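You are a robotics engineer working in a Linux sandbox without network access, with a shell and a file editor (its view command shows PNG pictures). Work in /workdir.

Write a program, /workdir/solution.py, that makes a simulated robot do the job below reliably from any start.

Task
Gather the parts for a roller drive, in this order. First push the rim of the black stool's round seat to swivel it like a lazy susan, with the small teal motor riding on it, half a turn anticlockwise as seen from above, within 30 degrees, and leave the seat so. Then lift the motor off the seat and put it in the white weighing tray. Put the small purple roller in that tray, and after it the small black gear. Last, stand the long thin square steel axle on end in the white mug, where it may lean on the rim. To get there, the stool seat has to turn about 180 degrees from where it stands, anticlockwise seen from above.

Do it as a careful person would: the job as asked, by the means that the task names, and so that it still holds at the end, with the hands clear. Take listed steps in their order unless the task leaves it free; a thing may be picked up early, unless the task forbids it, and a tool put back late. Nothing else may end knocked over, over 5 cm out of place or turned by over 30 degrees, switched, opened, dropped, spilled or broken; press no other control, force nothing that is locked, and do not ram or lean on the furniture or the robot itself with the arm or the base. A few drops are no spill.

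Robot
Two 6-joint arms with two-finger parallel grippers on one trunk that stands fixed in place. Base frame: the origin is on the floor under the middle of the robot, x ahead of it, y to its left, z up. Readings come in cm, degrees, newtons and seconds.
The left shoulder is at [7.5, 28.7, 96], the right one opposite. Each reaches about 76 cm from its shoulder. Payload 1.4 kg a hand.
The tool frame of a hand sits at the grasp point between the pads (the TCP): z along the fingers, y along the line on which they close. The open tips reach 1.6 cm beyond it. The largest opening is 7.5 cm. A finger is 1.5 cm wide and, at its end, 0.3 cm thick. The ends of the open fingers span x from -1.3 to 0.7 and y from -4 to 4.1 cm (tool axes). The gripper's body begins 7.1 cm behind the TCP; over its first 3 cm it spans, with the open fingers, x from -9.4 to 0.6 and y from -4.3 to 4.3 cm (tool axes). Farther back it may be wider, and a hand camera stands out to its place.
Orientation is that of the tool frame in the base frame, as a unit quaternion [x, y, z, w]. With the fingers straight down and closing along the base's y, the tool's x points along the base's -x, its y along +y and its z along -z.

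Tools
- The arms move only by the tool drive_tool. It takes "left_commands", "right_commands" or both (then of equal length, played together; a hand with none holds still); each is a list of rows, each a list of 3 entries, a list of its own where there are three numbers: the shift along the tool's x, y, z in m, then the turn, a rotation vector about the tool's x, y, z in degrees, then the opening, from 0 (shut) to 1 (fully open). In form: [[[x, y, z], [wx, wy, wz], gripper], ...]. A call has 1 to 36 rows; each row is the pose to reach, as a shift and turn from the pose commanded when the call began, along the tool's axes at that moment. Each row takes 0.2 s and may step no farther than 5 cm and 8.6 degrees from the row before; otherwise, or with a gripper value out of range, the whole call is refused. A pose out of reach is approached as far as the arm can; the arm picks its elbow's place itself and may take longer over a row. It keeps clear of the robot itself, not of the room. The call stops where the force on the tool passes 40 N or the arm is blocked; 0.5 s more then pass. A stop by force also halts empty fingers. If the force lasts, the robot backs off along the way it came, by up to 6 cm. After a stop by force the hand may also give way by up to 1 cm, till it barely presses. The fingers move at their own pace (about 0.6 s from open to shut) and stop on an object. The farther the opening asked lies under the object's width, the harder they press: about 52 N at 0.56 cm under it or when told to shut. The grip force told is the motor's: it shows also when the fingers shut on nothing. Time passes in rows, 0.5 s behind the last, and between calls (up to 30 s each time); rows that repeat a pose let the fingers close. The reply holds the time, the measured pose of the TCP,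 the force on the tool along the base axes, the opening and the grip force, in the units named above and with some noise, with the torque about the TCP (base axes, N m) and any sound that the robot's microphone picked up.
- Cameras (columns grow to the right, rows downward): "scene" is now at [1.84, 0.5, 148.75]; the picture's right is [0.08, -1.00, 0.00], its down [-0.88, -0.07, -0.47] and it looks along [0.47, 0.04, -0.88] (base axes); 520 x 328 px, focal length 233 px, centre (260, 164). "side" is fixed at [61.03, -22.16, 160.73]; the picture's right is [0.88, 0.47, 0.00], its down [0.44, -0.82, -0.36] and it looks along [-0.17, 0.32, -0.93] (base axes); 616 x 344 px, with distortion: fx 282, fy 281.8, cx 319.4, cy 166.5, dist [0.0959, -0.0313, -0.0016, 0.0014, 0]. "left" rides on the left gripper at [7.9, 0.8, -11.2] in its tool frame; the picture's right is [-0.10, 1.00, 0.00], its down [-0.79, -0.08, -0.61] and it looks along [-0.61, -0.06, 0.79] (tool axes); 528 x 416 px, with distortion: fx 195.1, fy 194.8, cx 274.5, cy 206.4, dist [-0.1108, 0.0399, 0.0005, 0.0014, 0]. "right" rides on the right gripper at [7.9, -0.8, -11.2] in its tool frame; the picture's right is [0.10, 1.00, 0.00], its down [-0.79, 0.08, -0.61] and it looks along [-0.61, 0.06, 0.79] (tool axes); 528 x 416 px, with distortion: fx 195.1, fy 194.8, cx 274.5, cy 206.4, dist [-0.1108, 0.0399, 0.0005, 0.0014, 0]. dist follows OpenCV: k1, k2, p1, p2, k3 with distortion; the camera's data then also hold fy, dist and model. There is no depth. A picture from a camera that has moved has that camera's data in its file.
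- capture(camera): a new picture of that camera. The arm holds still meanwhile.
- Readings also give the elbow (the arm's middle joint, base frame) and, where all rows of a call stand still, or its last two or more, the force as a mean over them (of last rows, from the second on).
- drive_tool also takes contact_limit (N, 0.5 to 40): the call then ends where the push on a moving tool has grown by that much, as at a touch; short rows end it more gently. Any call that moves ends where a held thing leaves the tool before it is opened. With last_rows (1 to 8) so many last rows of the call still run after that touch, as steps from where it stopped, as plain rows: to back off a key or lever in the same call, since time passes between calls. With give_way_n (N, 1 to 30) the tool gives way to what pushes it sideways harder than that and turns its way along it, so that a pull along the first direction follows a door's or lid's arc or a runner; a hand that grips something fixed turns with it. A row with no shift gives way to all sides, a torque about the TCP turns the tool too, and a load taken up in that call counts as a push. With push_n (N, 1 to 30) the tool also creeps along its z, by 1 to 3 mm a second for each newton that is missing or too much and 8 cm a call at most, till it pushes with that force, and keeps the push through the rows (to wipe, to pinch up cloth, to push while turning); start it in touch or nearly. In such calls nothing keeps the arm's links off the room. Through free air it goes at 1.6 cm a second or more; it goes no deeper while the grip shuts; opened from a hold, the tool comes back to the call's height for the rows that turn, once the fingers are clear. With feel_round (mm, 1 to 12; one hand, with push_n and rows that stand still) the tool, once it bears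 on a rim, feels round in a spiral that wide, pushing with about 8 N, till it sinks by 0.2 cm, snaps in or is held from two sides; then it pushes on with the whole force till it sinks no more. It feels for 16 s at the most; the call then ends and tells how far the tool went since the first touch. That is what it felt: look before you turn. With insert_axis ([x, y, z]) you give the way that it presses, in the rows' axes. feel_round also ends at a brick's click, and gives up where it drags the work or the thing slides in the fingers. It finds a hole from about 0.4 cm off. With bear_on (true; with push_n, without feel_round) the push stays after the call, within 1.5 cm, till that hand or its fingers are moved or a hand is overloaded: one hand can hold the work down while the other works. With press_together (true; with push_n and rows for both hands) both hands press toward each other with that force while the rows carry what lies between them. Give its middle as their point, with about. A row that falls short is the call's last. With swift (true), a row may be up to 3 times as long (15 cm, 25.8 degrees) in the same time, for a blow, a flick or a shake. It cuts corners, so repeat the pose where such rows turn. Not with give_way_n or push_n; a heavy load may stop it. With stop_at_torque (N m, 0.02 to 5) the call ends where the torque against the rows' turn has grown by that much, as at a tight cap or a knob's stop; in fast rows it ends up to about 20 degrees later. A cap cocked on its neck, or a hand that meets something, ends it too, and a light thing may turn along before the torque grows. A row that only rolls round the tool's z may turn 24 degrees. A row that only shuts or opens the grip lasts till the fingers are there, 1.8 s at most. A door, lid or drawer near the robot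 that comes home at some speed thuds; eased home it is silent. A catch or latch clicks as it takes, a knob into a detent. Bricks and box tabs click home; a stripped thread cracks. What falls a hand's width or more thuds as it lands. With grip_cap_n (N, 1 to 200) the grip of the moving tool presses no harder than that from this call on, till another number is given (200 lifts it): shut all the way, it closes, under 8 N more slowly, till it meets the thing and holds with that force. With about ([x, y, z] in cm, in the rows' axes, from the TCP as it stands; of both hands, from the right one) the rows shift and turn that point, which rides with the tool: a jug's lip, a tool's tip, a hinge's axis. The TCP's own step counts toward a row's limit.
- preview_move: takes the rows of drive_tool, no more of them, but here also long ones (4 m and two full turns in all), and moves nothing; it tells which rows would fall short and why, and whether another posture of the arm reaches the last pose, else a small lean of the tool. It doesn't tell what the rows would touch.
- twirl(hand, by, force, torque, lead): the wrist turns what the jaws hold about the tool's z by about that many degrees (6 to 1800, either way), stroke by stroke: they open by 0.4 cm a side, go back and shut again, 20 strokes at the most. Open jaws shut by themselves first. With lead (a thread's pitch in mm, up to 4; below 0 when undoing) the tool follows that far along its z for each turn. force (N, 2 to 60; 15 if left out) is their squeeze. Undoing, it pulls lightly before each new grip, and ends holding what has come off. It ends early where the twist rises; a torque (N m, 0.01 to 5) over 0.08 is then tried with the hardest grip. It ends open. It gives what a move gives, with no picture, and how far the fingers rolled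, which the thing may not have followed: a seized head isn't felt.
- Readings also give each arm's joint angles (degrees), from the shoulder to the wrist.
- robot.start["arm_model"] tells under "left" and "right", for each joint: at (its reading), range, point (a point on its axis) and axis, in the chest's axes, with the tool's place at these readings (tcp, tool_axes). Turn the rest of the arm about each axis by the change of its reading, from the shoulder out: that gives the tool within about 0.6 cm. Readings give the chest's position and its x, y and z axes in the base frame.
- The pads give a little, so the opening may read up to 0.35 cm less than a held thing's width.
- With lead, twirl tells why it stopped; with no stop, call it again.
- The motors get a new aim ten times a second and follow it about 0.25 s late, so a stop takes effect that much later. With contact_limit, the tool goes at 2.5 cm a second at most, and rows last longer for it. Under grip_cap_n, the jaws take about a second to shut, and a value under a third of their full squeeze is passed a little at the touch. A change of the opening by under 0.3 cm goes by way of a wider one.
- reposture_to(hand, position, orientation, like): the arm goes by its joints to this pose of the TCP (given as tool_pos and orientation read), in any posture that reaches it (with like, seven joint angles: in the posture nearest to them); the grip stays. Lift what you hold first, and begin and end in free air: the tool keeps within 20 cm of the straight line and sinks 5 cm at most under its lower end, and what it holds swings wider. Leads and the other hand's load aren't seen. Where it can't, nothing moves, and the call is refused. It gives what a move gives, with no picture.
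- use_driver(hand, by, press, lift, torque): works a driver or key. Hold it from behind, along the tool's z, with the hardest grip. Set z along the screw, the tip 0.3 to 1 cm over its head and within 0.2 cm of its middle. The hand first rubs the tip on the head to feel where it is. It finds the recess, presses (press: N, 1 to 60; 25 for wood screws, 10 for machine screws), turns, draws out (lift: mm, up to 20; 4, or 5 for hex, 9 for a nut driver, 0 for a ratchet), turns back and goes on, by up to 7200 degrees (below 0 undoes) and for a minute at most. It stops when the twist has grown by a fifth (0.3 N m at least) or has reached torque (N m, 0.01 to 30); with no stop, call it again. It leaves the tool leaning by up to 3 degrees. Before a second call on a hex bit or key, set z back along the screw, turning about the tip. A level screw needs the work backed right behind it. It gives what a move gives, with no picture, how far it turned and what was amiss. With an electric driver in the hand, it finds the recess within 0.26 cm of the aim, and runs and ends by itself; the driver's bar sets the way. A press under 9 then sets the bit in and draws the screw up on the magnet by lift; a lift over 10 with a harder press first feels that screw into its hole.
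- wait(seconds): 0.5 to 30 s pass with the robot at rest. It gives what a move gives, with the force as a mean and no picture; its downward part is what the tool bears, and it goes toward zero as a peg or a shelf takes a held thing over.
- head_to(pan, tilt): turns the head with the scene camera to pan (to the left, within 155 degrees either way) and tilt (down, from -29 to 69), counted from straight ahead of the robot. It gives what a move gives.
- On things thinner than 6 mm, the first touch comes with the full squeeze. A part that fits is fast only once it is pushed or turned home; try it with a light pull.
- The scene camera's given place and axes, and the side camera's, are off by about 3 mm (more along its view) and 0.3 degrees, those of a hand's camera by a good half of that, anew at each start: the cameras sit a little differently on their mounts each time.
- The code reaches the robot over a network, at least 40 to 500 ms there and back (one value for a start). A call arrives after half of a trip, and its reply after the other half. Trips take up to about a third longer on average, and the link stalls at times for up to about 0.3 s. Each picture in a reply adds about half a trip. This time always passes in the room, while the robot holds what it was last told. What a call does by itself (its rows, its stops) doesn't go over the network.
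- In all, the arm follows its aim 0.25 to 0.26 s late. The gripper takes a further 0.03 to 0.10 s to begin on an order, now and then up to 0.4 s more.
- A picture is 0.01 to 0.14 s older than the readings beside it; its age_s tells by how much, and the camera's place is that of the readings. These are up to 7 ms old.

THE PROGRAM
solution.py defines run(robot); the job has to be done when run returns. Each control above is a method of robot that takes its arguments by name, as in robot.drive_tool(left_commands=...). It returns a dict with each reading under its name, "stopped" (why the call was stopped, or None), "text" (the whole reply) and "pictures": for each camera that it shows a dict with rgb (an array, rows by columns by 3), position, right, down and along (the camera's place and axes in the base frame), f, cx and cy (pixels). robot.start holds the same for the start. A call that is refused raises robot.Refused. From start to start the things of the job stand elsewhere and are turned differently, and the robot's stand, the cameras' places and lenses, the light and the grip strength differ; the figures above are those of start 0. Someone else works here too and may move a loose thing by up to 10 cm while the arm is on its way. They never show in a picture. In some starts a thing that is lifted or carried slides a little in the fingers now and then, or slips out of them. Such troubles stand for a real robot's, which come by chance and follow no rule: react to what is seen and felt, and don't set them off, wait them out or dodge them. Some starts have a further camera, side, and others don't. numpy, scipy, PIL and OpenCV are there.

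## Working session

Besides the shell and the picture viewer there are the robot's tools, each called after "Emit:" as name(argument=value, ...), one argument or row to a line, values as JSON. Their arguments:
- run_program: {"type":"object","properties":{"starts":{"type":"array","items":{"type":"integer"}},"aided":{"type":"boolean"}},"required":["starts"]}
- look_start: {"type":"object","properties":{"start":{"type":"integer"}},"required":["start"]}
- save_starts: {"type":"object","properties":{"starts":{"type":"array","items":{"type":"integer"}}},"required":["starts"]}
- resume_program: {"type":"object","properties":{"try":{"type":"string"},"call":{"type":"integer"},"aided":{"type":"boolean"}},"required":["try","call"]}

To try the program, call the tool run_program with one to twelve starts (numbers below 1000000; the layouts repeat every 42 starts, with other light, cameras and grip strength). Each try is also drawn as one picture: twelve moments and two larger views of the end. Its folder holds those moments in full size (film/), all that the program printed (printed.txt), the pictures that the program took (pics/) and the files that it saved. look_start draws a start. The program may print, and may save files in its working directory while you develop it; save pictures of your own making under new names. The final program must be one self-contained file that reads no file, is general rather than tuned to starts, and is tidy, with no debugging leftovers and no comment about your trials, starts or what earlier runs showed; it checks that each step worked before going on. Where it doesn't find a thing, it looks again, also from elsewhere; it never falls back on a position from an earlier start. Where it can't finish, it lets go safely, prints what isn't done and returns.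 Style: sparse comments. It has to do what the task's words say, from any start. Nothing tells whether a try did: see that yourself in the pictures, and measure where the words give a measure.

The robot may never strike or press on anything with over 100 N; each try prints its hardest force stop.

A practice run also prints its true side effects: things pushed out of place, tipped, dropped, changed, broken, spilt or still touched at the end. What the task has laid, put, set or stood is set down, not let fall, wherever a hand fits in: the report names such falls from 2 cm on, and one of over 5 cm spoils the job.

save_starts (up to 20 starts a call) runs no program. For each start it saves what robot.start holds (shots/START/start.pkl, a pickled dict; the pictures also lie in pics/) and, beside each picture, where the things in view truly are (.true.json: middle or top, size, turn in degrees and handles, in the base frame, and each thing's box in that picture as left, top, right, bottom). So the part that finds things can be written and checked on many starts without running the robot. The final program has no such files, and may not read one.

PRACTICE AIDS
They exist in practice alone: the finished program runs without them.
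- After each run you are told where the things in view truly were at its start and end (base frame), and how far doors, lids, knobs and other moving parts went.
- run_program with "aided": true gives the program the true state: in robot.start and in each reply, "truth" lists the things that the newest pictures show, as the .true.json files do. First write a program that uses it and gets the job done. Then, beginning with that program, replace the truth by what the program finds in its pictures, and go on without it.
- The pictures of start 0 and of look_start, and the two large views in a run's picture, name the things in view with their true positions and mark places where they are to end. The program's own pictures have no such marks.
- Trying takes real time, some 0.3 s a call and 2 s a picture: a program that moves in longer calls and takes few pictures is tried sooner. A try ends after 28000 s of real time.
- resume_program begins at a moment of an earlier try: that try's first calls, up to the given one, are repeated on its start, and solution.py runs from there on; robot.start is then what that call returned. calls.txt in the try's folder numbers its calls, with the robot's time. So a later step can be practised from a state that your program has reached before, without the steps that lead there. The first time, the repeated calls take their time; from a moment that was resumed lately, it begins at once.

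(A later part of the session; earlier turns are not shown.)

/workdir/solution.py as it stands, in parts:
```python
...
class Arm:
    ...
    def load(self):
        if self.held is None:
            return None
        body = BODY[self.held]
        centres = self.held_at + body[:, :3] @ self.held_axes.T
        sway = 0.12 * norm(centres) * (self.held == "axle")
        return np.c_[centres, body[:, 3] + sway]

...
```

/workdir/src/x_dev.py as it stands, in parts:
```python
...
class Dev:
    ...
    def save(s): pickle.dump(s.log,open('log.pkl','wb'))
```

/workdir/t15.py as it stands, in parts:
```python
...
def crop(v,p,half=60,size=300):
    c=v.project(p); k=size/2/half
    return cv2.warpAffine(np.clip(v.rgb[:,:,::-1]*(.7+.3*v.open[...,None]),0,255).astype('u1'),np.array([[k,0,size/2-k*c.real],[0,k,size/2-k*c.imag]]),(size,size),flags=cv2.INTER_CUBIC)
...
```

```bash
cd /workdir && head -40 runs/028_start1042/calls.txt | cut -c1-260; ls runs/028_start1042/pics | head -30; ls; python3 - <<'E'
from PIL import Image, ImageDraw
import glob
fs=sorted(glob.glob('runs/028_start1042/pics/*scene.png'))[:5]+['runs/028_start1042/film/'+sorted(__import__('os').listdir('runs/028_start1042/film'))[1]]
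out=Image.new('RGB',(1560,660))
for i,f in enumerate(fs):
    im=Image.open(f).convert('RGB').resize((520,328)); ImageDraw.Draw(im).text((4,4),f.split('/')[-1],fill=(255,0,0))
    out.paste(im,(520*(i%3),330*(i//3)))
out.save('/tmp/z_1042.png')
E
```

```text
1 2.8 s drive_tool
2 5.7 s drive_tool
3 7.2 s head_to
4 7.5 s capture
5 9.3 s head_to
6 9.8 s capture
7 33.0 s drive_tool
8 36.2 s drive_tool
9 37.7 s drive_tool
10 40.1 s drive_tool
11 41.8 s drive_tool
12 43.4 s drive_tool
13 47.2 s drive_tool
14 49.7 s drive_tool
15 69.6 s drive_tool
16 72.4 s drive_tool
17 72.8 s capture
18 93.4 s drive_tool
19 96.5 s drive_tool
20 98.0 s drive_tool
21 100.5 s drive_tool
22 102.1 s drive_tool
23 103.6 s drive_tool
24 107.2 s drive_tool
25 109.7 s drive_tool
26 129.6 s drive_tool
27 133.5 s drive_tool
28 133.8 s capture
29 154.6 s drive_tool
30 158.0 s drive_tool
31 159.4 s drive_tool
32 161.9 s drive_tool
33 163.6 s drive_tool
34 165.1 s drive_tool
35 168.7 s drive_tool
36 171.2 s drive_tool
37 191.4 s drive_tool
38 194.4 s drive_tool
39 194.8 s capture
40 216.1 s drive_tool
000_left.json
000_left.png
000_right.json
000_right.png
000_scene.json
000_scene.png
000_side.json
000_side.png
005_scene.json
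005_scene.png
007_scene.json
007_scene.png
022_scene.json
022_scene.png
037_scene.json
037_scene.png
051_scene.json
051_scene.png
065_scene.json
065_scene.png
079_scene.json
079_scene.png
080_scene.json
080_scene.png
084_right.json
084_right.png
087_right.json
087_right.png
099_right.json
099_right.png
an1.py
build.sh
cam.py
e1.py
e2.py
e3.py
e4.py
e5.py
ed.py
fake.py
final_v1.py
final_v2.py
kin.py
lib0.py
lint.py
lv.py
mont.py
mv.py
o1.txt
o2.txt
pics
pv.py
runs
shots
solution.py
src
src_bak1
src_bak2
src_bak3
src_bak4
src_bak5
st.py
start0
t1.py
t10.py
t11.py
t12.py
t13.py
t14.py
t15.py
t16.py
t2.py
t20.py
t21.py
t22.py
t23.py
t24.py
t25.py
t26.py
t27.py
t28.py
t29.py
t3.py
t30.py
t31.py
t32.py
t33.py
t34.py
t35.py
t36.py
t37.py
t38.py
t39.py
t4.py
t40.py
t5.py
t6.py
t7.py
t8.py
t9.py
tab.py
tab2.py
v
```

View /tmp/z_1042.png

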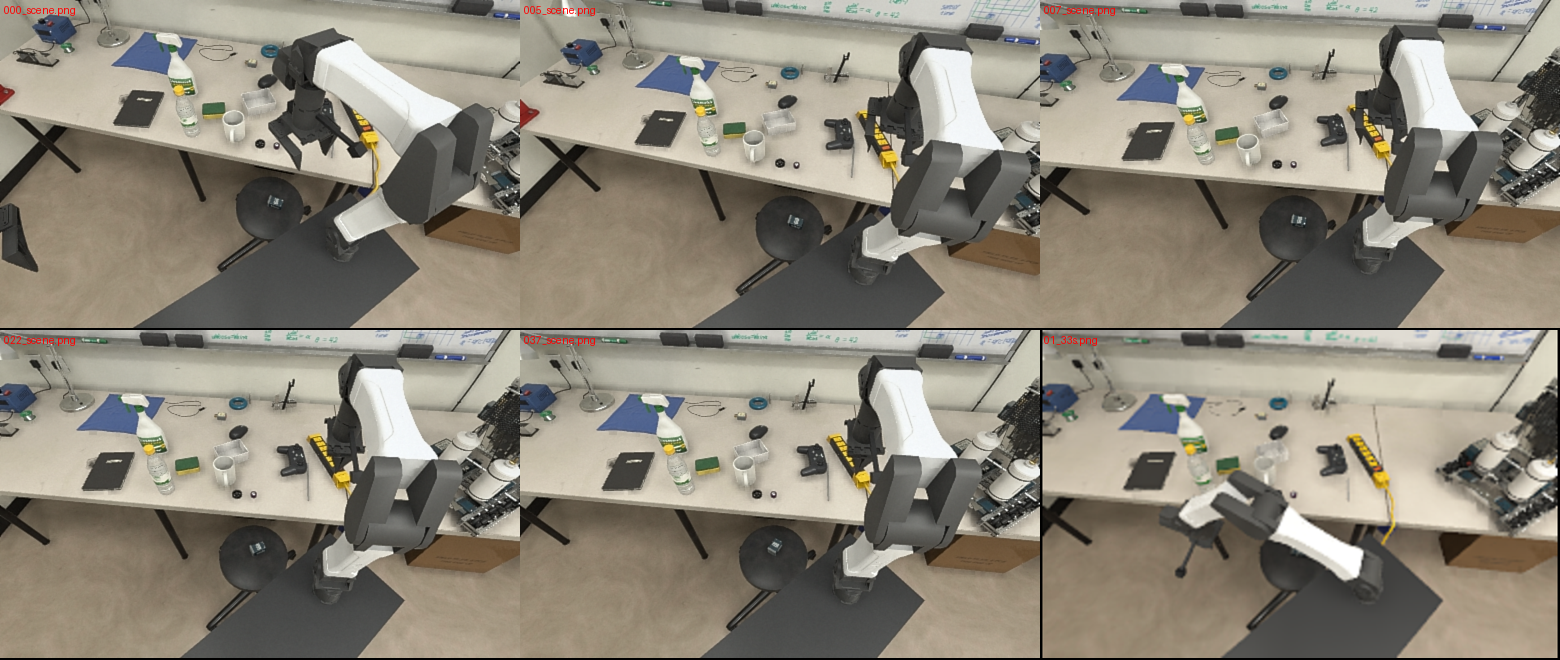

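View /workdir/runs/029_start1049/film.png

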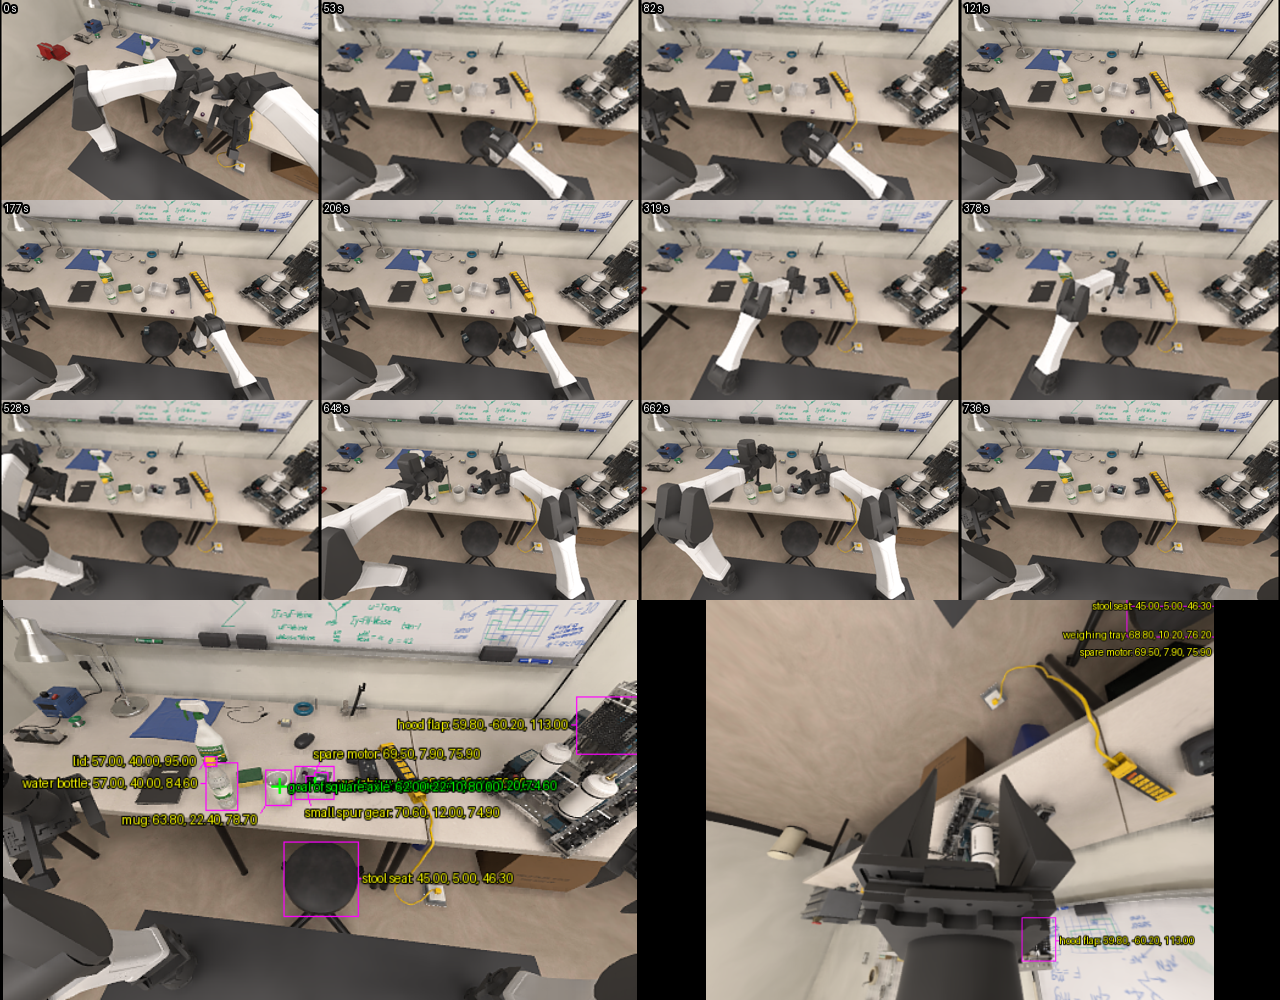

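```bash
cd /workdir && python3 - <<'E'
from PIL import Image, ImageDraw
import glob, json, numpy as np, os
T={1036:((70,8),(69.3,21.3)),1037:((71.7,6.7),(66.8,20)),1038:((67.1,7),(66.8,20)),1039:((70.3,13.3),(66.8,25)),1040:((72.8,8.6),(61.9,22.6)),1041:((69.9,3.1),(68.9,16.6)),1042:((71.4,-45.3),(60.3,-35.6)),1043:((79.9,14.5),(61.9,21)),1044:((77.4,7.9),(71.8,20)),
1045:((77.7,16.4),(60.9,22.3)),1046:((69.1,2),(71.8,15)),1047:((77.5,-34.6),(68.2,-19.7)),1048:((67.6,1.8),(65.9,16.4)),1049:((68.8,10.2),(63.8,22.4)),1050:((70.3,7.5),(55.2,22.6)),1051:((76.2,14.6),(61.1,22.8)),1052:((71.2,10),(77.3,21.4)),1053:((74.9,5.8),(61.8,16.1))}
out=Image.new('RGB',(6*300,3*270))
for i,(s,(t,m)) in enumerate(T.items()):
    d=glob.glob(f'runs/02[89]_start{s}')[0]
    j=json.load(open(sorted(glob.glob(d+'/pics/*scene.json'))[-1]))
    im=Image.open(sorted(glob.glob(d+'/film/*'))[-1]).convert('RGB')
    k=im.size[0]/520
    p=np.array([(t[0]+m[0])/2,(t[1]+m[1])/2,80.])-np.array(j['position'])
    z=p@np.array(j['along']); u=(j['cx']+j['f']*(p@np.array(j['right']))/z)*k; v=(j['cy']+j['f']*(p@np.array(j['down']))/z)*k
    c=im.crop((int(u-55*k),int(v-49*k),int(u+55*k),int(v+49*k))).resize((300,270),Image.LANCZOS)
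    ImageDraw.Draw(c).text((4,4),str(s),fill=(255,0,0))
    out.paste(c,(300*(i%6),270*(i//6)))
out.save('/tmp/z_all.png')
E
cmp solution.py final_v2.py && cmp solution.py runs/029_start1053/solution.py && echo final-in-place; grep -nE "open\(|pickle|imwrite|\.save\(|truth|np\.load" solution.py; grep -H Setback runs/02[6-9]_start*/printed.txt | sed 's#runs/##; s#/printed.txt##'
```

```text
final-in-place
026_start1012:Setback: the roller did not show where it was expected
026_start1013:Setback: the roller did not show where it was expected
026_start1013:Setback: the axle slipped out of the right hand
026_start1017:Setback: the gear did not show where it was expected
026_start1022:Setback: the gear did not show where it was expected
027_start1026:Setback: the fingers missed the roller
027_start1029:Setback: the gear did not show where it was expected
027_start1032:Setback: the roller caught on the tray's rim
027_start1035:Setback: the tray did not show where it was expected
028_start1038:Setback: the motor slipped out of the left hand
028_start1039:Setback: the gear did not show where it was expected
028_start1044:Setback: the roller did not show where it was expected
029_start1049:Setback: the gear caught on the tray's rim
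029_start1049:Setback: the axle slipped out of the right hand
029_start1049:Setback: stopped in row 1 (right hand): the held thing left the tool; the commanded pose is now the measured one
029_start1052:Setback: the roller did not show where it was expected
```

View /tmp/z_all.png

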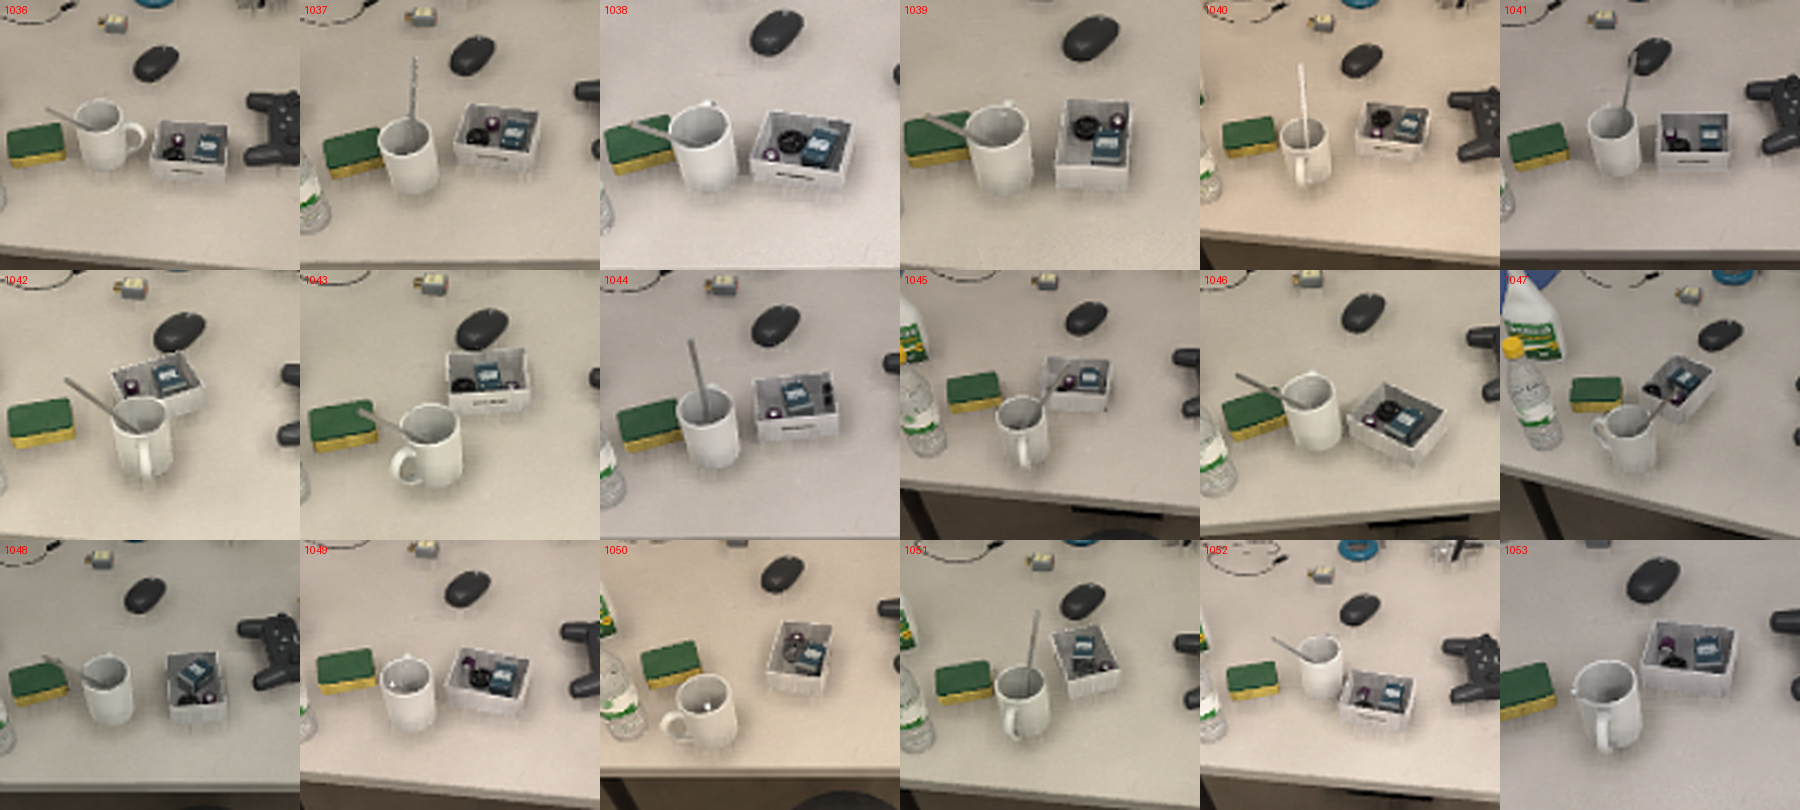

